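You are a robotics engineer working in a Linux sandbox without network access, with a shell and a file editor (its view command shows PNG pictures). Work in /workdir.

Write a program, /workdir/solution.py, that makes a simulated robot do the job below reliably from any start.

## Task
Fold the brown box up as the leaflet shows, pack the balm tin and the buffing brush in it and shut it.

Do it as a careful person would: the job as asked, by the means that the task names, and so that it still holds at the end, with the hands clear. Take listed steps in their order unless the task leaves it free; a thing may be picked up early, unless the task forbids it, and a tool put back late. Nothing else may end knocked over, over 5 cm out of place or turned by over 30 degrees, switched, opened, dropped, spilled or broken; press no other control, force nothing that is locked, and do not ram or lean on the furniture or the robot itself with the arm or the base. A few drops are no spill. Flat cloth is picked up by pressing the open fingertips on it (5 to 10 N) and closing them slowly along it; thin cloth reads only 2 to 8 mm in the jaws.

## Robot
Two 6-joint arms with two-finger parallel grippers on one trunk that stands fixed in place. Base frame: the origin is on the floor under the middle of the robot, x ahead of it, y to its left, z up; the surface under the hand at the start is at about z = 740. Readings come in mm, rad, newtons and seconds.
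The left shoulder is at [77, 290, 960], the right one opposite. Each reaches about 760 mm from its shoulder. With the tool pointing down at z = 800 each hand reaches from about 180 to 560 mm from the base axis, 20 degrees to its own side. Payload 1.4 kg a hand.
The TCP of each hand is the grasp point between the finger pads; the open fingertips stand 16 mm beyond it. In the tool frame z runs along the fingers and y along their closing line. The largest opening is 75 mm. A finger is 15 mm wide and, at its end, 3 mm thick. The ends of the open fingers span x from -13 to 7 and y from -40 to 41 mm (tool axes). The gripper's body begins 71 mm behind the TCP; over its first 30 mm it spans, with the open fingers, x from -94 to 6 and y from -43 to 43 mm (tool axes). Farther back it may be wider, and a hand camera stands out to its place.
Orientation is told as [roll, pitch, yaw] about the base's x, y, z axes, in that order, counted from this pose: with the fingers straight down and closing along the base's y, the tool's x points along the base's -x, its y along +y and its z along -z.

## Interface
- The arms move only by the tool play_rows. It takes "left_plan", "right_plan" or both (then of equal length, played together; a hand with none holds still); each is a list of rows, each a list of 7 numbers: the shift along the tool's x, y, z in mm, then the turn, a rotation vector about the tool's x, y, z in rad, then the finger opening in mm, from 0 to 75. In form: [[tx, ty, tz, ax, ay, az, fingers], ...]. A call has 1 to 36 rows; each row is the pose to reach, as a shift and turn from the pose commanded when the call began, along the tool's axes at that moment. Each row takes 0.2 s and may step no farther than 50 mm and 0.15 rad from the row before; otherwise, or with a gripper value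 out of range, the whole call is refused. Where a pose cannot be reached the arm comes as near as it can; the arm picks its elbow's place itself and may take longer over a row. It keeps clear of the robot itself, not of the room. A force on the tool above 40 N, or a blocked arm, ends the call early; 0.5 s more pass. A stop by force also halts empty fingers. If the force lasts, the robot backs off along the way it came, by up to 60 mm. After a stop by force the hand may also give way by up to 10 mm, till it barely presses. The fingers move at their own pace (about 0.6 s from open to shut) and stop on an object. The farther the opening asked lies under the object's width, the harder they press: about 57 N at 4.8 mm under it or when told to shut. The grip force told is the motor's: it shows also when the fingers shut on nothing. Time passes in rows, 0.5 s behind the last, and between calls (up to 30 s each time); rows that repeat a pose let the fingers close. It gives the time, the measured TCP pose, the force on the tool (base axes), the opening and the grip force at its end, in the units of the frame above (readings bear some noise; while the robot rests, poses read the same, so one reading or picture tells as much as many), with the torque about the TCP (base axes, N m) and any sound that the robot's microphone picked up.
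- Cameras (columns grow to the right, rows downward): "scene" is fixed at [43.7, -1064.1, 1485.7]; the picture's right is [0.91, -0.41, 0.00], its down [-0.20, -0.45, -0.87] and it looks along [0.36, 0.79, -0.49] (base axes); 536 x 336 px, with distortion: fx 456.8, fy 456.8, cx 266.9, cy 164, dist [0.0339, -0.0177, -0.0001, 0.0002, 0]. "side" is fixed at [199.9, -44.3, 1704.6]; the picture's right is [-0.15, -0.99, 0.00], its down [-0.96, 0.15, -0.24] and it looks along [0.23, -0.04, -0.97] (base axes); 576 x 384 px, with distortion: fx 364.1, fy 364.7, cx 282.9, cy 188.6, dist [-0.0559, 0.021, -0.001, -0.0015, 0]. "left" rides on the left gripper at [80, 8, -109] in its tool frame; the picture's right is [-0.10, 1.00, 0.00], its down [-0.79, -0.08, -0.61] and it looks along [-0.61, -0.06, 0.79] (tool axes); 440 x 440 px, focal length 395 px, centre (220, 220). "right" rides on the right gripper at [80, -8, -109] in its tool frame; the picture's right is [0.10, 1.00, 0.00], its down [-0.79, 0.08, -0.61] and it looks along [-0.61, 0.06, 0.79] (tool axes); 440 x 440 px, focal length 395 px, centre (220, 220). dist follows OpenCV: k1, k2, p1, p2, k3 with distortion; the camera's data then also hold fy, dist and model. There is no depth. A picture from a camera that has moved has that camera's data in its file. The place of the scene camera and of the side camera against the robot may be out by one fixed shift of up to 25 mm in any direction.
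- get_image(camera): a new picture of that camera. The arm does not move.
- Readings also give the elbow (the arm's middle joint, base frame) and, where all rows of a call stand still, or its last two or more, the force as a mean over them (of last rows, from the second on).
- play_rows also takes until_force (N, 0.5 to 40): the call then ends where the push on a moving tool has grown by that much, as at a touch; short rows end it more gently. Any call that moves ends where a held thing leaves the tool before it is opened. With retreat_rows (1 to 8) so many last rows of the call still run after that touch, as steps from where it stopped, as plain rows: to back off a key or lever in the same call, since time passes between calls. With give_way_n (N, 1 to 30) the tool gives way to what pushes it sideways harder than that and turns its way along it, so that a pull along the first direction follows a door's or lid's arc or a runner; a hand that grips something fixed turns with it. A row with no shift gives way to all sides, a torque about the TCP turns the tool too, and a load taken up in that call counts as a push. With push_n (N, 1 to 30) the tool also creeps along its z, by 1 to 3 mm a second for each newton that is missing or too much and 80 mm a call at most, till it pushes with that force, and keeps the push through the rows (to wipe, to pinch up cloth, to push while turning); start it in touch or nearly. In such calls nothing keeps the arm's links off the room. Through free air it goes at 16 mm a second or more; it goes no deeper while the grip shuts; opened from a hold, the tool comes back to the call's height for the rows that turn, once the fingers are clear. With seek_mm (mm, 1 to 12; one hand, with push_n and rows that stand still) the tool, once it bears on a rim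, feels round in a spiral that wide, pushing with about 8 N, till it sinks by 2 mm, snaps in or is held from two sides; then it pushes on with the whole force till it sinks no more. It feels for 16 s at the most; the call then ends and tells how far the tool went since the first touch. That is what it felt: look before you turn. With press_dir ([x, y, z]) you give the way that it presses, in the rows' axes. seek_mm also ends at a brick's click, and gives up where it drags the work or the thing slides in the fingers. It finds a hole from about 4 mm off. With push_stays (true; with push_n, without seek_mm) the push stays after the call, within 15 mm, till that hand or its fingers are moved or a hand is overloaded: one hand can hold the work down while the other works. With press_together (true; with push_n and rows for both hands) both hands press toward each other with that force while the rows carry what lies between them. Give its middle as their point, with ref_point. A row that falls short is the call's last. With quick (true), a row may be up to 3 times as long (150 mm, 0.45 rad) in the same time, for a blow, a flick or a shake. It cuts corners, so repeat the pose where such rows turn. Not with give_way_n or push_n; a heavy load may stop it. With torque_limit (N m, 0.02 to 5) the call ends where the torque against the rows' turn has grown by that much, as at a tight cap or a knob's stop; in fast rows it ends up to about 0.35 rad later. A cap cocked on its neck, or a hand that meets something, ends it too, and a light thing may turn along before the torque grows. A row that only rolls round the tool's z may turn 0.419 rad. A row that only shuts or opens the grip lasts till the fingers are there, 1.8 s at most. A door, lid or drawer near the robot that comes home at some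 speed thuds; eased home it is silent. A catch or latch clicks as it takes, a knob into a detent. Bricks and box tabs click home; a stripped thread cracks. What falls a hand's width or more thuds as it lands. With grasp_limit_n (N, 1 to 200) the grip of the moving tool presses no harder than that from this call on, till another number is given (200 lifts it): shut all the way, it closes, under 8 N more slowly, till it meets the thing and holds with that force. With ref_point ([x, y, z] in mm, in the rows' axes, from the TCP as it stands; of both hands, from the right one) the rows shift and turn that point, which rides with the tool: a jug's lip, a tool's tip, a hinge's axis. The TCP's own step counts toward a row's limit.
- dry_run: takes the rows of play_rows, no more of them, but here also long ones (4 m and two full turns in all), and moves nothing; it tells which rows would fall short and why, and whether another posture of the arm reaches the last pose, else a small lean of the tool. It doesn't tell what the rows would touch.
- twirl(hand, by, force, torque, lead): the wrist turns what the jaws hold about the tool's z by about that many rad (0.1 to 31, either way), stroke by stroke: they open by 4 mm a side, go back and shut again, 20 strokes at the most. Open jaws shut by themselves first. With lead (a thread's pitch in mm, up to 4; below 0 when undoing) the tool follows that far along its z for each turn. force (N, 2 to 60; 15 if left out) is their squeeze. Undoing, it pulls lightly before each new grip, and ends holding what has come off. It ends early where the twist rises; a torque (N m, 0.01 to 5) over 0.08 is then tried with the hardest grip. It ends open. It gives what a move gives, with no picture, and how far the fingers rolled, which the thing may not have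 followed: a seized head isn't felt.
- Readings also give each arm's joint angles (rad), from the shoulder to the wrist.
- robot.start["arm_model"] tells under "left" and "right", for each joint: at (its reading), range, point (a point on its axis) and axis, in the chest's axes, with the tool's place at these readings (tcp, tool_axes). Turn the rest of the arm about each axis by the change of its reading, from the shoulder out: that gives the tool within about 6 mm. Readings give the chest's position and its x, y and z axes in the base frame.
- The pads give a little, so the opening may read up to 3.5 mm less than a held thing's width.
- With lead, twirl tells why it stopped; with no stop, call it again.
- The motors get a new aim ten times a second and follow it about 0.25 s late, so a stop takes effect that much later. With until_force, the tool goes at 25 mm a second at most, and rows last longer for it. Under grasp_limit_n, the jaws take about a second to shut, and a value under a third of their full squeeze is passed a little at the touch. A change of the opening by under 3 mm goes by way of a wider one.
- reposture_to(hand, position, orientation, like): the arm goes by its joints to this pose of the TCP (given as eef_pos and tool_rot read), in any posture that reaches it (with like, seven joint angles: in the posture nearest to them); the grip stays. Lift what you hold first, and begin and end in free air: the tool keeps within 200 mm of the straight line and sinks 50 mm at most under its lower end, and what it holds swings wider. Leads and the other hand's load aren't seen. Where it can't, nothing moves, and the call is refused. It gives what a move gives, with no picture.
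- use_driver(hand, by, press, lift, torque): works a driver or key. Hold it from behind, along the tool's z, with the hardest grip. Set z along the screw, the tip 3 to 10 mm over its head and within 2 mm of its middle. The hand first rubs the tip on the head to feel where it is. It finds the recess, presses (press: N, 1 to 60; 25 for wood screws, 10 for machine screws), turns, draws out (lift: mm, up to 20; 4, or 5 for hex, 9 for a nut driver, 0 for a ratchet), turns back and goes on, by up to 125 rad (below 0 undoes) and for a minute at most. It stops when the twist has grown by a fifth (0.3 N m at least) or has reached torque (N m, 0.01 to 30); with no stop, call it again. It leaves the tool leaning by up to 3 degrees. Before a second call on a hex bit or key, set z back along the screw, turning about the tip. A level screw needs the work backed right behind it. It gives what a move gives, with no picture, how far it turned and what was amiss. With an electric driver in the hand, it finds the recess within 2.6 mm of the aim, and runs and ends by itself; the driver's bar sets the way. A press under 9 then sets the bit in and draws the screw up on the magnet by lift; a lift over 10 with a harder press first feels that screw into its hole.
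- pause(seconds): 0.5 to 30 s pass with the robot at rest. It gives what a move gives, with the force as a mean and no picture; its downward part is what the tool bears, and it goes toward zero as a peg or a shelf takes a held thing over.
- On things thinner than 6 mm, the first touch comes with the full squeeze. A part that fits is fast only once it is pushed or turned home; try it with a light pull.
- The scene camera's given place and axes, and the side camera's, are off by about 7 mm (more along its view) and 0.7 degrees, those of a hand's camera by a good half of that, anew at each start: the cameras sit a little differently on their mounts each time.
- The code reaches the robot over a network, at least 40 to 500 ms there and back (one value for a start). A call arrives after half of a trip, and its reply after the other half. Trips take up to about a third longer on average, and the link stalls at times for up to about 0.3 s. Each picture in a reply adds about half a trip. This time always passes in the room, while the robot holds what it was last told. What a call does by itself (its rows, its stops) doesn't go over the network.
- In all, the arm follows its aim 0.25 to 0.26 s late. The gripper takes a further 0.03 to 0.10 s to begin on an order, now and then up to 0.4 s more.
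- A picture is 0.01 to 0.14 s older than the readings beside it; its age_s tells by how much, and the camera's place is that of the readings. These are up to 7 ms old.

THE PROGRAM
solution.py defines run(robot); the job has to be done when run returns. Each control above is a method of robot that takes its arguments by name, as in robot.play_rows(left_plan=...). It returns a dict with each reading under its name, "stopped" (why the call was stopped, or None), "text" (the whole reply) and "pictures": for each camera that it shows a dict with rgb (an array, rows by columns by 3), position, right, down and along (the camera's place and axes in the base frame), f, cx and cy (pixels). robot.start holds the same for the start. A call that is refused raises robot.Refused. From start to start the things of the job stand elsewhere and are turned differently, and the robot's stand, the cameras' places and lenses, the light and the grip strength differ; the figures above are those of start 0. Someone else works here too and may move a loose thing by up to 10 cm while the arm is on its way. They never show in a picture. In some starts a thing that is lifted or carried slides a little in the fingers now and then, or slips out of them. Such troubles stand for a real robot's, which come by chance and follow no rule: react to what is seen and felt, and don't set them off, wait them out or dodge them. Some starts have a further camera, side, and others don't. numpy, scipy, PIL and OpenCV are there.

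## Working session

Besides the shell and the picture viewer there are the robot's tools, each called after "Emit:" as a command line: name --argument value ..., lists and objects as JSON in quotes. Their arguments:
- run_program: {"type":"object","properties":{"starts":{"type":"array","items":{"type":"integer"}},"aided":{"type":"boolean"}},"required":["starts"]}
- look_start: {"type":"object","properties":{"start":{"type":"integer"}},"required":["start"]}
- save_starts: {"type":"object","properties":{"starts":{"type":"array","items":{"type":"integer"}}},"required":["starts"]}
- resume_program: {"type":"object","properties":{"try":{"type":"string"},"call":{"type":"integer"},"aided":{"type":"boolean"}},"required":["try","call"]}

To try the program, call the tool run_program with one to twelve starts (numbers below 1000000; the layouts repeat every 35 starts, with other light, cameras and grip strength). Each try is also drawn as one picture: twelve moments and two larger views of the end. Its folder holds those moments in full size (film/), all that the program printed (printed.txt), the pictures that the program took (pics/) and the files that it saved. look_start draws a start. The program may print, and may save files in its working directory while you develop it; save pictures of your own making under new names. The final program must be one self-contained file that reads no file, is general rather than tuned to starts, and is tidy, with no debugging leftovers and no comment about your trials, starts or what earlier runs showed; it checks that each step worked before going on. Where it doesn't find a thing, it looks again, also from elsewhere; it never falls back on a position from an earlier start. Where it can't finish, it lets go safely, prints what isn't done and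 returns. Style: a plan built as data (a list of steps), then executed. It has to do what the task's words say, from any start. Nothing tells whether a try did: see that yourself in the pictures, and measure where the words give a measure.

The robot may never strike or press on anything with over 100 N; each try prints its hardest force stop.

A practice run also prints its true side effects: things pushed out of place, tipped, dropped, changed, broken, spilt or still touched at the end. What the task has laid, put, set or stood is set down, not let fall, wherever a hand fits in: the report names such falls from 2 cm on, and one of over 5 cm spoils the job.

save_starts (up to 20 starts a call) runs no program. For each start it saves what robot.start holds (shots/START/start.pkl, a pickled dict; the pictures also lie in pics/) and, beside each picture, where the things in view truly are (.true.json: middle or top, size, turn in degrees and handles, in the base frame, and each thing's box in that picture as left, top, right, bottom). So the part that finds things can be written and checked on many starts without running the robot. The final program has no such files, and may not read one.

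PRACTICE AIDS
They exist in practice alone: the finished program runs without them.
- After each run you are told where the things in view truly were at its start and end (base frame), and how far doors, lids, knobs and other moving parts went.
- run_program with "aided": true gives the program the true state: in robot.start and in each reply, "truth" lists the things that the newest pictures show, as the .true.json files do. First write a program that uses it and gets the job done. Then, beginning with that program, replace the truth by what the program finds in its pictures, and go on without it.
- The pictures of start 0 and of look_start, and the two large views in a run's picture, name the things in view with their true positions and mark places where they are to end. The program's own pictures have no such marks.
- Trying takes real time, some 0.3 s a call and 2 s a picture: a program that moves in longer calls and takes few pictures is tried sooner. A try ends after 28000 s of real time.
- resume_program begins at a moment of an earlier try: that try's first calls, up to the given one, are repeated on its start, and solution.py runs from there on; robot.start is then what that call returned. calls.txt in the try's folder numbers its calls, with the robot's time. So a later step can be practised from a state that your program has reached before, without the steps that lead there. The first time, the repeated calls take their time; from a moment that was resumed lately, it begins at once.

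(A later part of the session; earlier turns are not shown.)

```bash
cd /workdir; cat src/j_steps.py
```

```text
# ---------------------------------------------------------------- the steps

LIFTED = 17.        # degrees: from here on a finger fits under a panel
EARS_SPLAY = -13.   # degrees: the blank bends the ears outwards when their side is folded far over
SETTING_TIME = 8.   # seconds that a crease needs to take its set
BASE_SPOTS = ((0, 0), (50, 35), (-50, 35), (50, -30), (-50, -30), (0, 45))
LID_SPOTS = ((0, 180), (55, 220), (-55, 220))


def holding_moves(job, arm, spots, boxes):
    """Moves that hold the card down on one of the spots, clear of the box in all these shapes."""
    moves = [Move(way, [way, way.moved(HOVER * UP)], tilt * .003, [way.tip])
             for way, tilt in pressing_ways(spots, CARD)]
    return clear_moves(arm.name, moves, np.vstack([job.cloud(box) for box in boxes]), 4.)


class Step:
    """A step tells whether it is done, lists the ways in which the hands can do it, and runs one of them."""

    title, watched = '', ()
    picky = .1      # a choice must be worth this much, or the box is moved first
    tries = 7
    outcomes = ()   # shapes that the box may spring into, far from the one that it is meant to take

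    def teams(self, job):
        """After a failure, chance gets a say in which way is tried next."""
        teams = []
        for arm in job.arms.values():
            moves, *duties = self.moves(job, arm)
            for move in moves + [aid for aids, _ in sum(duties, []) for aid in aids]:
                move.cost += job.dice.uniform(0, .3 * job.failures)
            teams.append(Team(arm, job.other(arm), moves, *duties))
        return teams

    def preparation(self, job):
        """An action that may help where the hands can't do the step as things lie."""
        return None


class Lift(Step):
    picky = .3
    tries = 14

    def __init__(self, name, least=LIFTED):
        self.name, self.least = name, least
        self.title, self.watched = f'lift the {name} off the table', tuple(creases(name, 0))

    def done(self, job):
        return job.box.bend(self.name) >= self.least

    def moves(self, job, arm):
        moves = []
        for pitch, flip, along in itertools.product(PITCHES, FLIPS, (0, 20, -20)):
            pinch = Pinch(self.name, pitch, flip, along)
            start, end = pinch.start(0), pinch.rolled(25, pinch.top)
            keys = [start.moved(35 * UP), start, end.moved(gap=60), end.moved(40 * UP, 75)]
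            moves.append(Move(pinch, keys, abs(pitch) * .014 + abs(along) * .002,
                              [start.tip + side * 38 * pinch.out for side in (-1, 1)]))
        return clear_moves(arm.name, moves, job.cloud(without=[self.name]), 0.),

    def run(self, job, arm, pinch):
        begun_at = max(job.box.bend(self.name), 0.)
        start = pinch.start(begun_at)
        job.approach(arm, start.moved(35 * UP))
        arm.land(start.on(job.box), HOLD_FORCE)
        arm.grip(0, 2, grasp_limit_n=12, **arm.downward(HOLD_FORCE))
        c, s = cos_sin(begun_at)
        anchor = arm.gap - pinch.length * c - 1.5 * s
        if anchor < 7:
            raise Trouble(f'the finger missed the edge of the {self.name}')
        slack = start.tip - pinch.way(anchor, arm.gap, -2.6, 0).tip
        job.follow(arm, [pinch.rolled(anchor, angle, begun_at).moved(slack, force=-10 * UP - 2 * pinch.out)
                         for angle in np.arange(begun_at + 2.5, pinch.top + 1, 2.5)],
                   grasp_limit_n=18 if begun_at < 8 else 12, **arm.downward(HOLD_FORCE + 2))
        if arm.gap > pinch.length - 3:
            job.link.wait(SETTING_TIME / 2)
        arm.grip(min(arm.gap + 20, 75.), grasp_limit_n=200)
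        arm.rise(40)
        job.box = job.box.bent(creases(self.name, 22))


class Fold(Step):
    """Bends a panel well past upright, so that it springs back to about upright."""

    def __init__(self, name, top, least):
        self.name, self.top, self.least = name, top, least
        self.ears = [ear for ear, panel in PANELS.items() if panel.parent == name and 'ear' in ear]
        self.title, self.watched = f'fold the {name}', (name, *self.ears)

    def done(self, job):
        return job.box.bend(self.name) >= self.least

    def keys(self, box, grip):
        return (grip.open_ways(box)[::2] + [grip.way(box, a) for a in np.linspace(grip.lowest(box), self.top, 4)[1:]]
                + [grip.way(box, rest_after(self.top), 30., 40)])

    def moves(self, job, arm):
        panel = PANELS[self.name]
        moves = [Move(grip, self.keys(job.box, grip), grip.cost, [panel.hinge, panel.hinge - 80 * panel.outward])
                 for grip in edge_grips(job.box, self.name, PITCHES, (0, 18, -18))]
        return clear_moves(arm.name, moves, job.cloud(without=[self.name])),

    def run(self, job, arm, grip, holding=None):
        if holding:
            job.approach_holding(arm, grip.open_ways(job.box)[0], holding)
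        else:
            job.approach(arm, grip.open_ways(job.box)[0])
        job.close_in(arm, grip)
        job.bend(arm, grip, self.top)
        job.link.wait(SETTING_TIME)
        job.bend(arm, grip, rest_after(self.top))
        job.let_go(arm, grip)
        job.box = job.box.bent({ear: EARS_SPLAY for ear in self.ears if job.box.bend(ear) < 20})
        if holding:
            job.other(arm).rise(HOVER)


class FoldEar(Fold):
    def moves(self, job, arm):
        moves = []
        for pitch, flip in itertools.product((0, 14, -14), FLIPS):
            grip = EarGrip(job.box, self.name, pitch, flip)
            moves.append(Move(grip, self.keys(job.box, grip), abs(pitch) * .015))
        spots = BASE_SPOTS + LID_SPOTS + ((0, 95), (45, -100), (-45, -100))
        return moves, [(holding_moves(job, job.other(arm), spots, [job.box]), slice(None))]


class RollOver(Step):
    """One hand rolls the wall over and keeps it shut; the other holds the base, and then presses the tabs home."""

    title, watched = 'roll the front wall over', ('front wall', 'wall top', 'inner wall')
    picky = -.1
    ROLLED = {'front wall': 89, 'wall top': 85, 'inner wall': 95}

    def done(self, job):
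        return job.box.bend('front wall') > LOCKED and job.box.bend('inner wall') > 155

    def moves(self, job, arm):
        shapes = [job.box, job.box.bent({'front wall': 88, 'wall top': 60, 'inner wall': 40})]
        moves, presses = [], []
        for pitch, flip, along in itertools.product(PITCHES[:5], FLIPS, (0, 25, -25, 50, -50)):
            ways = roll_over_ways(job.box, pitch, flip, along)
            keys = [ways[0].moved(35 * UP), *ways[:-2:2], ways[-1], ways[-1].moved(60 * UP)]
            moves.append(Move(ways, keys, abs(pitch) * .008 + abs(along) * .002, [(0, -95)]))
        for tilt, flip, end, pitch in itertools.product((0, 12, -12), FLIPS, FLIPS, (0, 14, 28, 40)):
            way = on_front_wall(tilt, flip, 70 * end, pitch * end, 0.)
            presses.append(Move(way, [way, way.moved(30 * UP)], abs(tilt) * .01 + pitch * .004))
        return (clear_moves(arm.name, moves, job.cloud(without=['front wall', *FRONT_EARS]), 0.),
                [(holding_moves(job, job.other(arm), BASE_SPOTS, shapes), slice(-1)), (presses, slice(-2, None))])

    def run(self, job, arm, ways, holding, pressing):
        helper = job.other(arm)
        start, goal = (helper.posture(way.on(job.box)) for way in (holding.moved(HOVER * UP), pressing.moved(30 * UP)))
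        if not job.free_path(helper, goal, 0., arm.posture(ways[-1].on(job.box)), start=start):
            raise Trouble('the hands would be in each other\'s way')
        job.approach_holding(arm, ways[0].moved(35 * UP), holding)
        job.follow(arm, [ways[0].moved(10 * UP)], step=10)
        arm.settle()
        arm.track([ways[0].on(job.box)] * 2, 5)
        job.follow(arm, blended(ways[:-7]), step=6)
        arm.track([way.on(job.box) for way in ways[-8:-1]], 6, 8)
        if arm.now().tip[2] > TABLE + 30:
            raise Trouble('the fingers did not get down beside the wall')
        job.follow(arm, blended(ways[-2:]))
        arm.grip(0, 2)
        if arm.gap > 12:
            raise Trouble('the inner wall did not go down')
        arm.settle()
        arm.follow([arm.now().moved(gap=0., force=-6 * UP)] * 2, grasp_limit_n=12)
        shift = (arm.now().seen_from(job.box).tip[1] - DOUBLE_WALL) * job.box.axes[:, 1]
        job.box = job.box.bent(self.ROLLED).at(job.box.place + shift)
        helper.rise(HOVER)
        job.travel(helper, pressing.moved(30 * UP).on(job.box))
        ClickTabs.press(job, helper, pressing)
        arm.grip(40, grasp_limit_n=200)
        arm.rise(60)
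        helper.rise(50)


class ClickTabs(Step):
    title, watched = 'press the tabs home', RollOver.watched

    def done(self, job):
        return job.link.clicks >= 2

    def moves(self, job, arm):
        moves = []
        for tilt, flip, along in itertools.product((0, 12, -12, 25, -25), FLIPS, (0, 8, -8)):
            way = on_front_wall(tilt, flip, along)
            moves.append(Move(way, [way.moved(35 * UP), way], abs(tilt) * .012 + abs(along) * .01,
                              [(-60, -70), (60, -70)]))
        return moves,

    def run(self, job, arm, way):
        job.approach(arm, way.moved(35 * UP))
        self.press(job, arm, way)
        arm.rise(50)

    @staticmethod
    def press(job, arm, way):
        arm.land(way.on(job.box), 20)
        if job.link.clicks < 2:
            arm.grip(way.gap, 8, **arm.downward(30))


class RaiseLid(Step):
    """Creases the back wall by lifting the lid at a wing; a finger then fits under the lid."""

    title, watched = 'raise the lid and the back wall', ('back wall', 'lid')
    TOP = 70.

    def done(self, job):
        return job.box.bend('back wall') >= 22

    def shapes(self, box):
        return [box.bent({'back wall': angle, 'lid': box.bend('lid')})
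                for angle in np.linspace(box.bend('back wall'), self.TOP, 13)]

    def moves(self, job, arm):
        shapes, moves = self.shapes(job.box), []
        for name, pitch, flip in itertools.product(WINGS, PITCHES, FLIPS):
            grip = Grip(job.box, name, pitch, flip)
            if clear_moves(arm.name, [Move(grip, grip.open_ways(job.box))], job.cloud(without=[name])):
                keys = grip.open_ways(job.box)[::2] + [grip.way(box) for box in shapes[4::4]]
                moves.append(Move(grip, keys + [grip.way(shapes[7], gap=30., off=40)], 0., [(80, 200), (-80, 200)]))
        return moves, [(holding_moves(job, job.other(arm), BASE_SPOTS, shapes[::6]), slice(None))]

    def run(self, job, arm, grip, holding):
        job.approach_holding(arm, grip.open_ways(job.box)[0], holding)
        job.close_in(arm, grip)
        shapes = self.shapes(job.box)
        job.follow(arm, [grip.way(box) for box in shapes], step=12)
        job.link.wait(SETTING_TIME)
        rest = [box for box in shapes if box.bend('back wall') >= rest_after(self.TOP) - 4]
        job.follow(arm, [grip.way(box) for box in rest[::-1]], step=12)
        job.box = rest[0]
        job.let_go(arm, grip)
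        job.other(arm).rise(HOVER)


class Pack(Step):
    def __init__(self, name):
        self.name, self.title = name, f'pack the {name}'

    def done(self, job):
        return job.items[self.name].packed

    def preparation(self, job):
        return job.fetching(job.items[self.name])

    @staticmethod
    def spots(job, item):
        """Places for the item in the box, with the room that it has there."""
        if item.round:
            places = grid([-36, 36], [-20, -6, 8], np.radians(np.arange(0, 360, 30))).reshape(-1, 3)
        else:
            places = np.array([(x, y, np.radians(yaw + half)) for half in (0, 180) for x, y, yaw in (
                (44, 5, 90), (-44, 5, 90), (38, 5, 75), (-38, 5, 75), (38, 5, 105), (-38, 5, 105), (0, 36, 0))])
        cloud = job.cloud()
        others = cKDTree(cloud[cloud[:, 2] > 3 * CARD, :2])
        rooms = others.query(on_places(places, np.vstack([item.outline(), item.outline() / 2]))[..., :2])[0].min(1)
        return [(place, room) for place, room in zip(places, rooms) if room > 4.5]

    def moves(self, job, arm):
        item, moves = job.items[self.name], []
        spots = self.spots(job, item)
        for grasp, tilt in grasps(item):
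            score = job.picking(arm, item, grasp)[0]
            for place, room in spots if score > 0 else ():
                down = grasp.on(item.at(place)).moved((CARD - TABLE) * UP, item.size[1] + 14)
                moves.append(Move((grasp, place), [down.moved(CARRY_HEIGHT * UP), down],
                                  tilt * .005 + max(15 - room, 0) * .02, limit=score))
        return clear_moves(arm.name, moves, job.cloud(), 3.),

    def run(self, job, arm, how):
        item, (grasp, spot) = job.items[self.name], how
        job.pick_up(arm, item, grasp)
        job.carry_to(job.box.place_of(spot))
        job.glance_at_box(arm)
        job.set_down(job.box.place_of(spot), CARD)
        item.packed = True


class Shut(Step):
    """One hand holds the front wall down while the other brings the lid over; it then tucks the flap in."""

    title, watched = 'shut the lid', ('back wall', 'lid', 'flap')
    HELD, SHUT = {'back wall': 90, 'lid': LID_HELD}, {'back wall': 88, 'lid': 93, 'flap': 87}
    outcomes = [{'back wall': back, 'lid': lid, 'flap': 75} for back in (45, 65, 85) for lid in (20, 42, 64, 84)]

    def done(self, job):
        lid = job.box.bend('back wall') + job.box.bend('lid')
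        return lid > 175 and job.box.bend('flap') > 70

    def moves(self, job, arm):
        moves = []
        for pitch, flip, along, tilt in itertools.product(PITCHES[:5], FLIPS, (0, 25, -25), (32, 42)):
            ways = lid_raising_ways(job.box, across_box(pitch, flip, -tilt), along)
            moves.append(Move(ways, [ways[0].moved(50 * UP), ways[1], ways[3], ways[6], ways[-1]],
                              abs(pitch) * .008 + abs(along) * .004 + (tilt - 32) * .01, [(80, 180), (-80, 180)]))
        holds, tucks = [], []
        for tilt, (pitch, gap) in itertools.product((30, 40), ((0, 75.), (14, 0.), (-14, 0.), (28, 0.), (-28, 0.))):
            way = on_front_wall(tilt, 1, 0, pitch, gap)
            holds.append(Move(way, [way, way.back(HOVER)], bool(pitch) * .1 + abs(pitch) * .005))
        for pitch, flip, along in itertools.product(PITCHES[:5], FLIPS, (0, 15, -15)):
            ways = tucking_ways(job.box, pitch, flip, along)
            tucks.append(Move(ways, [ways[0], ways[2], ways[5], ways[-1]], abs(pitch) * .008 + abs(along) * .004))
        return (clear_moves(arm.name, moves, job.cloud(without=['back wall'])),
                [(holds, slice(None)), (tucks, slice(-1, None))])

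    def run(self, job, arm, ways, holding, tuck):
        helper = job.other(arm)
        job.bring_both(arm, ways[0].moved(50 * UP), holding.back(HOVER))
        job.glance(helper)
        helper.land(holding.on(job.box), 14)
        job.follow(arm, ways[:1], step=12)
        arm.settle()
        job.follow(arm, blended(ways), step=8)
        arm.track([ways[-1].on(job.box)] * 2, 4)
        job.box = job.box.bent(self.HELD)
        blocked = arm.now().seen_from(job.box).tip[1] > ways[-1].tip[1] + 7
        helper.unload()
        job.follow(helper, [holding.moved(12 * UP), holding.back(HOVER).moved(-20 * EY)], step=10)
        helper.settle()
        if not blocked and any(self.tuck_in(job, helper, tuck) for _ in range(3)):
            job.link.wait(3 * SETTING_TIME)
            job.box = job.box.bent(self.SHUT)
        arm.unload()
        job.follow(arm, [ways[-1].moved(15 * EY), ways[-1].moved(vec(0, 30, 70))], step=10)
        arm.settle()
        if job.box.bend('lid') == LID_HELD:
            raise Trouble('a wing does not go in' if blocked else 'the flap does not go in')

    @staticmethod
    def tuck_in(job, arm, ways):
        """Tells whether the lid has come down on the walls; if so, the hand stays on it."""
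        job.approach(arm, ways[0])
        job.follow(arm, ways[1:2], step=10)
        arm.settle()
        arm.track([way.on(job.box) for way in ways[1:-2]], 5, 14)
        job.follow(arm, blended(ways[-3:]), step=4)
        arm.grip(ways[-1].gap, 10, **arm.downward(10))
        if arm.now().tip[2] < TABLE + ways[-1].tip[2] + 6:
            return True
        arm.rise(110)
        return False


# The leaflet's order. Each stage holds chains of steps; the chains of one stage may be done in any order.
PLAN = [
    ('the sides are folded up', [[Lift(name), Fold(name, 150, 80)] for name in SIDES]),
    ('the ears are folded in',
     [[FoldEar(f'{side} front ear', 148, 72)] for side in ('right', 'left')]
     + [[FoldEar(f'{side} back ear', 160, 84)] for side in ('right', 'left')]),
    ('the front wall is rolled over', [[Lift('inner wall', 14), RollOver(), ClickTabs()]]),
    ('the lid\'s wings are folded up', [[Lift(name), Fold(name, 156, 84)] for name in WINGS]),
    ('the lid\'s flap is folded up', [[Lift('flap'), Fold('flap', 115, 58), RaiseLid()]]),
    ('the tin and the brush are packed', [[Pack('tin'), Pack('brush')]]),
    ('the lid is shut', [[Shut()]])]
```

```bash
cd /workdir; cat src/i1_work.py src/i2_look.py src/i3_job.py src/k_run.py
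```

```text
# ---------------------------------------------------------------- through free air

HOLD_FORCE, DRAG_FORCE = 24., 11.
CARRY_HEIGHT = 62.


def parking(hand, camera):
    """A posture swung outwards, with the hand well above the table, that hides little of the table from a camera."""
    cells = grid(np.arange(220, 700, 30.), np.arange(-500, 501, 30.), [TABLE]).reshape(-1, 3)

    def hidden(q):
        centres, radii, _ = arm_balls(hand, q)
        return (to_segment(centres, cells, camera) < radii + 10).any(1).mean()

    return min((vec(swing, -.05, 1.68, 1.3, np.pi / 2, 0) for swing in (-1.5, -1.75, -2.)),
               key=lambda q: hidden(q) - .06 * q[0])


class Workplace:
    """The arms, what is known of the things around them, and the ways between these."""

    def __init__(self, robot):
        self.link = Link(robot)
        self.arms = {name: Arm(self.link, name) for name in SIDE}
        self.items = {'brush': Item('brush', (104, 36, 29)), 'tin': Item('tin', (53, 53, 25))}
        self.first_picture = robot.start['pictures'].get('scene') or self.link.picture('scene')
        self.parking = {name: parking(name, vec(*self.first_picture['position'])) for name in SIDE}
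        self.bench = self.box = self.carried = None
        self.guesses = ()       # further shapes that the box may have taken since it was last seen
        self.mapped, self.failures = False, 0
        self.parked, self.busy = set(), set()
        self.dice = np.random.default_rng(0)

    def other(self, arm):
        return self.arms['left' if arm.name == 'right' else 'right']

    def loose_items(self):
        return [item for item in self.items.values() if item.place is not None and not item.packed]

    def room(self, without=None):
        return self.bench.with_items([item for item in self.loose_items() if item is not without])

    def cloud(self, box=None, without=()):
        """Points on the card and on what is packed, in the box's axes."""
        return np.vstack([(box or self.box).cloud(without)] + [
            self.box.to_own(item.to_world(item.cloud())) + CARD * UP for item in self.items.values() if item.packed])

    def all_shapes(self):
        return np.vstack([self.cloud()] + [self.box.bent(angles).cloud() for angles in self.guesses])

    def set_box(self, box):
        """The box has moved, and what is packed with it."""
        for item in self.items.values():
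            if item.packed:
                spot = box.to_world(self.box.to_own(item.origin))
                item.place = vec(*spot[:2], item.place[2] + box.place[2] - self.box.place[2])
        self.box = box

    def clearances(self, arm, gap, other_q, load=None):
        """A function that tells, for postures of an arm, how far it is from things, from the robot's body and from
        the other arm, and where its fingers are. A load is given as points in tool axes."""
        room, other = self.room(), self.other(arm)
        card = cKDTree(self.box.to_world(self.all_shapes()) if self.box else [0 * UP])
        rival = arm_balls(other.name, other_q, round(other.gap))[:2]

        def clearances(q):
            centres, radii, points = arm_balls(arm.name, q, gap)
            body, tips = body_room(centres, radii, points), centres[:, -1]
            if load is not None:
                tcp, axes = chain(arm.name, q)[:2]
                centres = np.concatenate([centres, tcp[:, None] + load @ np.swapaxes(axes, 1, 2)], 1)
                radii = np.r_[radii, np.full(len(load), 3.)]
            things = np.minimum(np.minimum(card.query(centres)[0] - 2, centres[..., 2] - TABLE) - radii,
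                                room.clearance(centres, radii)[:, None]).min(1)
            return np.c_[things, body, mutual_room(centres, radii, *rival)], tips

        return clearances

    def detours(self, start, goal):
        """Lists of postures between two others: none, then ever higher ones, and at last roundabout ones."""
        yield []
        lifts = sorted(itertools.product((0, 30, 60, 100, 150, 210), (0, 50, 100, -50, -100)),
                       key=lambda lift: lift[0] + 1.5 * abs(lift[1]))
        for up, out in lifts[1:]:
            high = [raised(start, up, out), raised(goal, up, out)]
            yield from (high[:1], high[1:], high)
        for spread in np.linspace(.1, 1, 250):
            high = [raised(q, *self.dice.uniform([30, -50], [130, 70])) for q in (start, goal)]
            via = high[0] + (high[1] - high[0]) * self.dice.uniform(0, 1, 6) + self.dice.normal(0, .5 * spread, 6)
            yield [high[0], np.clip(via, Q_LOW + .1, Q_HIGH - .1), high[1]]

    def free_path(self, arm, goal, gap, other_q, load=None, start=None):
        """Postures that lead a hand to the goal over whatever lies between."""
        planned, start = start is not None, arm.q if start is None else start
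        clearances = self.clearances(arm, round(gap if planned else max(gap, arm.gap)), other_q, load)
        ends, end_tips = clearances(np.array([start, goal]))
        for vias in self.detours(start, goal) if ends[1, 2] > 0 else ():
            postures = [start, *vias, goal]
            if vias and joint_room(np.array(vias)).min() < 0:
                continue
            found, tips = clearances(np.vstack([np.linspace(a, b, int(np.abs(b - a).max() / .05) + 2)
                                                for a, b in zip(postures, postures[1:])]))
            away = norm(tips[:, None] - end_tips)[..., None]
            if (found >= np.minimum((ends - 3 + away * vec(.2, 0, .06)).min(1), vec(22, 0, 14))).all():
                return postures
        return None

    def travel(self, arm, way, load=None, **options):
        self.go(arm, arm.posture(way), way.gap, load, **options)

    def go(self, arm, goal, gap=75., load=None, **options):
        other = self.other(arm)
        postures = self.free_path(arm, goal, gap, other.q, load)
        if postures:
            self.parked.discard(arm.name)
            arm.swing(postures, gap, **options)
            arm.settle()
        elif other.name in self.busy | self.parked:
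            raise Trouble(f'there is no free way for the {arm.name} hand')
        else:
            self.park(other, keep=arm)
            self.go(arm, goal, gap, load, **options)

    def bring_both(self, arm, way, other_way):
        """Takes both hands to waypoints at the box, in an order that leaves the second a free way."""
        turns = [(arm, way.on(self.box)), (self.other(arm), other_way.on(self.box))]
        self.park(turns[1][0])
        if not self.free_path(turns[1][0], turns[1][0].posture(turns[1][1]), other_way.gap, arm.posture(turns[0][1])):
            self.park(arm)
            turns.reverse()
        for hand, goal in turns:
            self.travel(hand, goal)
            self.busy.add(hand.name)

    def park(self, arm, keep=None):
        if arm.name not in self.parked:
            busy = set(self.busy)
            self.busy |= {keep.name} if keep else set()
            try:
                self.go(arm, self.parking[arm.name])
            finally:
                self.busy = busy
            self.parked.add(arm.name)

    def free_hands(self, height=0.):
        """Lets go of everything and lifts both hands clear; one that only holds the card down goes last."""
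        if self.guesses:
            height = max(height, self.all_shapes()[:, 2].max() + 30)
        for arm in sorted(self.arms.values(), key=lambda arm: -arm.gap):
            now = arm.now().tip[2] - TABLE
            try:
                if now < max(120, height) and arm.name not in self.parked:
                    if arm.gap > 1:
                        arm.grip(min(75., arm.gap + 30), grasp_limit_n=200)
                    arm.rise(max(70, height - now))
            except Trouble as trouble:
                print(f'While letting go, {trouble}.')
        self.busy.clear()

# ---------------------------------------------------------------- looking

SURVEY_VIEWS = 10


def spread_out(postures, start, count):
    """So many postures that differ as much as possible, in the order of a short round."""
    weights = vec(1.5, 1.5, 1.5, 1, 1.3, .6)
    picked = []
    for _ in range(min(count, len(postures))):
        picked.append(postures[np.argmax(norm((postures[:, None] - (picked or [start])) * weights).min(1))])
    order = [start]
    while picked:
        order.append(picked.pop(np.argmin(abs(np.array(picked) - order[-1]).max(1))))
    return order[1:]


class Watcher(Workplace):
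    """Finds the things with the scene camera and the cameras on the hands."""

    def __init__(self, robot):
        super().__init__(robot)
        self.scene_twist = np.zeros(6)
        self.hand_views = {}
        for name, arm in self.arms.items():
            view = View(name, robot.start['pictures'].get(name) or self.link.picture(name)).posed(*arm.mount)
            view.hide(tool_balls(name, 75)[:, :3], tool_balls(name, 75)[:, 3])
            self.hand_views[name] = view

    def view(self, camera, picture=None):
        view = View(camera, picture or self.link.picture(camera))
        if camera in self.arms:
            view.q = self.arms[camera].posture_behind(view.position, view.axes)
            view = self.corrected(view)
        elif self.scene_twist is None:
            view.seen[:] = 0
        else:
            view = view.nudged(self.scene_twist)
        for arm in self.arms.values():
            centres, radii = arm.balls()
            view.hide(centres, radii + (0 if camera == arm.name else 10))
        return view.weigh(self.bench if self.mapped else None, self.loose_items())

    def corrected(self, view):
        """A hand camera's view with the pose that the calibration gives it."""
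        arm = self.arms[view.camera]
        return view.posed(*arm.true_camera(view.q, arm.cal))

    def expected_views(self, arm, postures):
        return [self.hand_views[arm.name].posed(*arm.true_camera(q, arm.cal)) for q in postures]

    def outlooks(self, arm, targets, count=2500):
        """Postures, clear of everything, in which the hand's camera looks down at one of the target points."""
        lean, azimuth, roll, distance = self.dice.uniform([0, 0, 0, 270], [.9, 2 * np.pi, 2 * np.pi, 380], (count, 4)).T
        axes = about(2, azimuth) @ about(1, lean) @ about(2, roll) @ HAND_DOWN
        sight = axes @ arm.mount[1] @ unit(vec(0, -.25, 1))
        q = solve(arm.name, self.dice.choice(targets, count) - sight * distance[:, None] - axes @ arm.mount[0], axes)
        q = q[(joint_room(q) > .12) & (q[:, 0] < 1.3) & (q[:, 2] > .8) & (sight[:, 2] < -.65)]
        return q[(self.clearances(arm, 75, self.other(arm).q)(q)[0] > vec(45, 15, 45)).all(1)]

    def view_from(self, arm, postures):
        """The view from the first of the postures that the hand can get to, in a list; empty if there is none."""
        for q in postures[:4]:
            if self.free_path(arm, q, 75., self.other(arm).q):
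                try:
                    self.go(arm, q)
                    return [self.view(arm.name)]
                except Trouble as trouble:
                    print(f'On the way to an outlook, {trouble}.')
        return []

    def overview(self, arm, cells, count):
        """Views from one hand that together show as many of these points as they can."""
        self.park(self.other(arm))
        postures, views = self.outlooks(arm, cells)[:80], []
        expected = self.expected_views(arm, postures)
        shown = np.array([view.at(view.seen, view.project(cells)) * view.scale(cells).clip(0, .8) for view in expected])
        for _ in range(count * bool(expected)):
            order = np.argsort(-shown.sum(1))
            views += self.view_from(arm, postures[order])
            shown = np.maximum(shown - shown[order[0]], 0)
        return views

    def search_around(self):
        """Views of the whole reach from both hands, and then from the scene camera with the arms out of its way."""
        cells = grid(np.arange(200, 720, 30.), np.arange(-600, 601, 30.), [TABLE]).reshape(-1, 3)
        views = [view for arm in self.arms.values()
                 for view in self.overview(arm, cells[SIDE[arm.name] * cells[:, 1] > -150], 2)]
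        for arm in self.arms.values():
            self.park(arm)
        return views + [self.view('scene')]

    def keep_before(self, point):
        """Until the bench is mapped, the hands stay this side of a point."""
        beyond = (CELLS[..., 0] > point[0]) | (CELLS @ unit(point) > norm(point))
        self.bench = Room(np.ones(beyond.shape, bool), ~beyond, beyond)

    def find_blank(self, views):
        for _ in range(3):
            blank = Box((0, 0, 0))
            fits = [Fit(views, best_place(views, box, 20, 8, 10)[0], (30, 30, 10), {},
                        [(10, 10 if view.camera == 'scene' else 40) for view in views]).run((20, 12, 8, 5, 3))
                    for box in likely_places(views, blank, 4)]
            fit = max(fits, key=Fit.merit, default=None)
            if fit and fit.merit() > 70 and fit.convincing(.2):
                return fit.box()
            views = self.search_around()
        raise Trouble('the flat box is nowhere to be seen')

    def survey(self):
        """Finds the blank, calibrates the cameras and the arms on it, maps the bench and finds the items."""
        self.keep_before(vec(520, 1))
        self.box = self.find_blank([self.view('scene', self.first_picture)])
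        for _ in range(4):
            self.keep_before(self.box.place[:2] + 80 * unit(self.box.place[:2]))
            first, views = self.box, []
            for arm in self.arms.values():
                self.park(self.other(arm))
                for q in spread_out(self.outlooks(arm, self.box.to_world(self.box.cloud())), arm.q, SURVEY_VIEWS):
                    views += self.view_from(arm, [q])
            self.park(arm)
            scene = self.view('scene')
            self.box = self.find_blank([scene])
            if norm((self.box.place - first.place)[:2]) < 5 and abs(wrap(self.box.place[2] - first.place[2])) < .03:
                break
        self.calibrate(views, scene)
        views = [self.corrected(view) for view in views] + self.search_around()
        self.map_bench(views)

    def calibrate(self, views, scene):
        sightings = [Sighting(view, best_place([view], self.box, 60, 8, 10)[0], (14, 9, 5, 3)) for view in views]
        box = calibrate(self.arms, sightings, self.box)
        self.box = calibrate(self.arms, [Sighting(self.corrected(view), box, (6, 4, 2)) for view in views], box)
        fit = Fit([scene], self.box, [1e-3] * 3, {}, [(14, 12)]).run((35, 25, 14, 8, 4, 3))
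        self.scene_twist = fit.twist(0)[:6] if fit.convincing(.15) and fit.merit() > 70 else None

    def map_bench(self, views):
        things = [self.box.to_world(self.box.cloud())]
        self.bench = map_room(views, things)
        self.find_items(views)
        self.bench = map_room(views, things + [item.to_world(item.cloud()) for item in self.loose_items()])
< truncated lines 301-427 >
...missed the {grip.name}')

    def bend(self, arm, grip, angle):
        now = grip.lowest(self.box)
        self.follow(arm, [grip.way(self.box, a) for a in np.linspace(now, angle, int(abs(angle - now) / 6) + 2)])
        self.box = self.box.bent(creases(grip.name, angle))

    def let_go(self, arm, grip):
        arm.grip(30)
        self.follow(arm, [grip.way(self.box, gap=30., off=40)], step=12)
        arm.settle()

    # ------------------------------------------------------------ carrying the items

    def picking(self, arm, item, grasp):
        """The score and the turn of the best way to pick an item up. A block turns into line as the fingers shut."""
        turns = np.arange(0, 360, 15) if item.round else vec(0, 12, -12, 24, -24, 34, -34)
        places = item.place + np.outer(np.radians(turns), UP)
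        scores = self.reaching(arm, item, grasp, places)
        best = np.argmax(scores - (0 if item.round else .008 * abs(turns)))
        return scores[best], np.radians(turns[best])

    def reaching(self, arm, item, grasp, places):
        """How well a hand gets to its grasp of an item that lies at these places."""
        moves = Moves(arm, [Move(None, [outlook(grasp), grasp.moved(CARRY_HEIGHT * UP), grasp])])
        centres, radii = grasp.balls(arm.name)
        card = cKDTree(self.box.to_world(self.cloud())).query(on_places(places, centres), distance_upper_bound=60)[0]
        return np.minimum(moves.rate(self.room(without=item), places)[0][:, 0], (card - radii).min(1) / 12)

    def pick_up(self, arm, item, grasp):
        askew = UP * self.picking(arm, item, grasp)[1]
        self.travel(arm, outlook(grasp).on(item.at(item.place + askew)))
        self.glance_at(arm, item)
        target = item.at(item.place + askew)
        if self.reaching(arm, item, grasp, target.place[None])[0] < -.1:
            raise Trouble(f'the {item.name} has moved')
        arm.follow([grasp.moved(45 * UP).on(target)], step=15)
        arm.hover(grasp.moved(32 * UP).on(target))
        arm.follow([grasp.on(target)], step=8)
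        arm.grip(0)
        if not item.held_by(arm.gap):
            raise Trouble(f'the fingers missed the {item.name}')
        self.carried, item.place = (arm, item, grasp, target.place), None
        arm.follow([grasp.moved(CARRY_HEIGHT * UP, 0.).on(target)], step=15, carrying=True)

    def carry_to(self, place):
        arm, item, grasp, _ = self.carried
        above = grasp.moved((CARRY_HEIGHT + CARD) * UP, 0.).on(item.at(place))
        self.travel(arm, above, (item.cloud() - grasp.tip) @ grasp.axes + TIP, carrying=True)

    def set_down(self, place, floor=0.):
        arm, item, grasp, _ = self.carried
        down = grasp.moved(floor * UP, 0.).on(item.at(place))
        arm.hover(down.moved(50 * UP), carrying=True)
        arm.follow([down.moved(8 * UP), down.moved(-UP, force=-3 * UP)], step=6, carrying=True)
        if not item.held_by(arm.gap):
            raise Trouble(f'the {item.name} has slipped out of the fingers')
        if arm.now().tip[2] > down.tip[2] + 14:
            raise Trouble(f'the {item.name} does not get down')
        item.place, self.carried = place, None
        arm.grip(item.size[1] + 14)
        arm.rise(CARRY_HEIGHT)

    def recover(self):
        """Puts back what a hand still carries, and takes both hands clear."""
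        if self.carried:
            arm, item, _, origin = self.carried
            try:
                if item.held_by(arm.gap):
                    arm.aim_gap = 0.
                    arm.rise(max(TABLE + CARRY_HEIGHT + 10 - arm.now().tip[2], 1))
                    self.carry_to(origin)
                    self.set_down(origin)
            except Trouble as trouble:
                print(f'While putting the {item.name} back, {trouble}.')
            self.carried = None
        self.free_hands()

    def withdraw(self):
        try:
            self.recover()
            for arm in self.arms.values():
                self.park(arm)
        except Trouble as trouble:
            print(f'While taking the hands away, {trouble}.')

    def work_place(self):
        """Where the hands work best, as far as the table has room there."""
        depth = self.bench.on_top(CELLS)
        roomy = CELLS[depth >= min(150, depth.max())]
        return roomy[np.argmin(norm(roomy - (400, 0)))]

    def free_places(self, item):
        places = grid(np.arange(200, 760, 30), np.arange(-540, 541, 30), np.radians(np.arange(0, 360, 30))).reshape(-1, 3)
        room, rims = self.room(without=item), on_places(places, item.outline())
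        card = cKDTree(self.box.to_world(self.box.cloud())[:, :2])
        return places[(room.on_top(rims).min(1) > 25) & (room.clearance(rims, 0) > 30)
                      & (card.query(rims[..., :2])[0].min(1) > 45)]

    def moving(self, item, places, merits):
        """The action that takes an item to the best of these places that a hand can; None if there is none."""
        options = []
        for arm, (grasp, tilt) in itertools.product(self.arms.values(), grasps(item)) if len(places) else ():
            score = self.picking(arm, item, grasp)[0]
            if score > ENOUGH / 2:
                scores = self.reaching(arm, item, grasp, places)
                values = np.where(scores > ENOUGH, merits + .2 * np.minimum(scores, score) - .002 * tilt, -np.inf)
                options += [(values.max(), arm, grasp, places[np.argmax(values)])] * int(np.isfinite(values.max()))
        if not options:
            return None
        return functools.partial(self.set_aside, item, *max(options, key=lambda option: option[0])[1:])

    def setting_aside(self):
        """The action that takes the nearest item far from where the hands work best; None if none is in the way."""
        middle = self.work_place()
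        for item in sorted(self.loose_items(), key=lambda item: norm(item.place[:2] - middle)):
            places = self.free_places(item)
            places = places[norm(places[:, :2] - middle) > norm(item.place[:2] - middle) + 60]
            action = self.moving(item, places, np.minimum(norm(places[:, :2] - middle), 380) / 400)
            if action:
                return action
        return None

    def handiness(self, item, places):
        """How well either hand can take an item at these places from above."""
        turns = np.radians(np.arange(0, 360, 60) if item.round else [0])
        return np.max([self.reaching(arm, item, grasp, places + spin * UP) for spin in turns
                       for arm in self.arms.values() for grasp, tilt in grasps(item) if tilt <= 15], 0)

    def fetching(self, item):
        """The action that brings an item near, if only a leaning hand gets to it."""
        if self.handiness(item, item.place[None])[0] > ENOUGH:
            return None
        places = self.free_places(item)
        return self.moving(item, places, self.handiness(item, places) - norm(places[:, :2] - self.work_place()) / 600)

    def set_aside(self, item, arm, grasp, place):
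        self.park(self.other(arm))
        self.pick_up(arm, item, grasp)
        self.carry_to(place)
        self.set_down(place)

    # ------------------------------------------------------------ bringing the box within reach

    def handles(self):
        """The grips by which the box can be slid: the arm, its move with the box in hand, and the moves that take it."""
        for name, arm in itertools.product(SIDES, self.arms.values()):
            if self.box.bend(name) < LIFTED:
                continue
            upright = self.box if self.box.bend(name) > 70 else self.box.bent({name: 90})
            cloud = self.cloud(without=[name])
            for pitch in (0, 22, -22, 42, -42):
                grips = edge_grips(self.box, name, [pitch], [0])
                for alike in grips[:len(grips) // 2], grips[len(grips) // 2:]:
                    keys = alike[0].open_ways(upright)[::2]
                    takes = clear_moves(arm.name, [Move(grip, grip.open_ways(self.box)[::2] + keys, grip.cost)
                                                   for grip in alike], cloud)
                    if takes:
                        yield arm, Move(alike[0], keys), takes

    def footholds(self, room):
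        """As handles, for fingers that press on the card and drag it along."""
        for arm in self.arms.values():
            moves = holding_moves(self, arm, BASE_SPOTS[:3] + LID_SPOTS[:1], [self.box])
            moves = [Move(move.how, move.keys, move.cost + 1, move.feet) for move in moves]
            scores = Moves(arm, moves).rate(room, self.box.place[None])[0][0] if moves else np.zeros(0)
            for number in self.dice.permutation(np.flatnonzero(scores > .6))[:6]:
                yield arm, moves[number], [moves[number]]

    def destination(self, routes, room, chains, least):
        """Of the places that the box can be slid to, a near one that suits a next step, and those after it."""
        spots = np.flatnonzero(np.isfinite(routes.costs) & (routes.fit > min(8, routes.fit.max() - 10)))
        spots = self.dice.permutation(spots[spots != routes.start])[:2400]
        spots = spots[np.argsort(routes.costs[spots])]
        steps = [step for chain in chains for step in chain]
        teams = {step: step.teams(self) for step in steps}
        merits = np.full(len(spots), -np.inf)
        for first in (chain[0] for chain in chains):
            for part in np.array_split(np.arange(len(spots)), len(spots) // 150 + 1):
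                choices = best_choices(teams[first], room, routes.places[spots[part]])
                merits[part] = [choice.value if choice.score > least else -np.inf for choice in choices]
                if (merits > .75).sum() > 60:
                    break
            if np.isfinite(merits).any():
                break
        else:
            return None
        merits -= routes.costs[spots] / 4000
        few = np.argsort(-merits)[:80]
        for step in steps:
            if step is not first:
                merits[few] += [.4 * max(choice.value, 0)
                                for choice in best_choices(teams[step], room, routes.places[spots[few]])]
        return spots[few[np.argmax(merits[few])]]

    def sliding(self, chains, dragging=False, least=1.5 * ENOUGH):
        """The action that slides the box, with one hold, towards a place that suits the steps; None if there is none."""
        room = self.room()
        routes = Routes(room, self.box, [*self.handles(), *(self.footholds(room) if dragging else ())])
        goal = self.destination(routes, room, chains, least)
        if goal is None:
            return None
        arm, hold, places = routes.first_leg(goal)
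        return functools.partial(self.slide if isinstance(hold, Grip) else self.drag, arm, hold, places)

    def drag(self, arm, way, places):
        self.park(self.other(arm))
        self.approach(arm, way.moved(HOVER * UP))
        arm.land(way.on(self.box), DRAG_FORCE)
        pull = DRAG_FORCE * (.45 * unit((places[-1] - places[0]) * vec(1, 1, 0)) - .5 * UP)
        arm.follow([way.on(self.box.at(place)).moved(force=pull) for place in places[1:]], step=10,
                   **arm.downward(DRAG_FORCE))
        self.set_box(self.box.at(self.box.place + (arm.now().tip - way.on(self.box).tip) * vec(1, 1, 0)))
        arm.rise(HOVER)

    def slide(self, arm, grip, places):
        self.park(self.other(arm))
        self.box = self.box.bent({grip.name: min(self.box.bend(grip.name), UPRIGHT)})
        self.approach(arm, grip.open_ways(self.box)[0])
        self.close_in(arm, grip)
        resting = self.box.bend(grip.name)
        if resting <= 70:
            self.bend(arm, grip, 90)
        way = grip.way(self.box)
        places[0] = self.box.place
        arm.follow([way.on(self.box.at(place)) for place in places], step=16, carrying=True)
        self.set_box(self.box.at(places[-1]))
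        self.let_go(arm, grip)
        self.box = self.box.bent({grip.name: max(resting, rest_after(85))})

    # ------------------------------------------------------------ working through the plan

    def complete(self, chains):
        """Does the chains of steps, each in its own order, and looks after every action."""
        tries, shifts = collections.Counter(), 0
        while True:
            pending = [steps for steps in ([step for step in chain if not step.done(self)] for chain in chains)
                       if steps]
            if not pending:
                return
            self.find_lost_items()
            options = [(best_choices(chain[0].teams(self), self.room(), self.box.place[None], 8)[0], chain[0])
                       for chain in pending]
            choice, step = max(options, key=lambda option: option[0].value)
            shift = None
            if choice.score <= ENOUGH:
                shift = (step.preparation(self) or self.sliding(pending) or self.setting_aside()
                         or self.sliding(pending, True) or self.sliding(pending, True, max(choice.score, 0) + .1))
            elif choice.value < step.picky and shifts < 2:
                shift = self.sliding(pending)
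            shifts = shifts + 1 if shift else 0
            tries[step] += not shift
            if tries[step] > step.tries or shifts > 10:
                raise Trouble(f'it did not manage to {step.title}')
            if not shift and choice.score <= 0:
                raise Trouble(f'there is no place on the table from which to {step.title}')
            try:
                shift() if shift else self.perform(step, choice)
                self.failures = 0
            except Trouble as trouble:
                self.failures += 1
                print(f'While about to {step.title}: {trouble}.')
                self.recover()
            self.take_stock([name for name in SIDES if 0 < self.box.bend(name) <= 70] if shift else step.watched)

    def perform(self, step, choice):
        self.park(self.other(choice.arm))
        try:
            step.run(self, choice.arm, choice.move.how, *(aid.how for aid in choice.aids))
        finally:
            self.guesses = step.outcomes
        if self.guesses:
            self.free_hands()
        self.busy.clear()

    def take_stock(self, watched):
        """Looks at the result of an action; with the hands higher up, if they can't get anywhere from where they are."""
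        for height in (120, 200):
            try:
                return self.look(watched)
            except Trouble as trouble:
                print(f'While looking, {trouble}.')
                self.free_hands(height)
        self.look(watched)



def run(robot):
    job, stages = Job(robot), list(PLAN)
    try:
        job.survey()
        while stages:
            job.complete(stages[0][1])
            print(f'Done: {stages.pop(0)[0]}.')
    except Trouble as trouble:
        print(f'Giving up, as {trouble}. Not done: {"; ".join(title for title, _ in stages)}.')
    job.withdraw()
```

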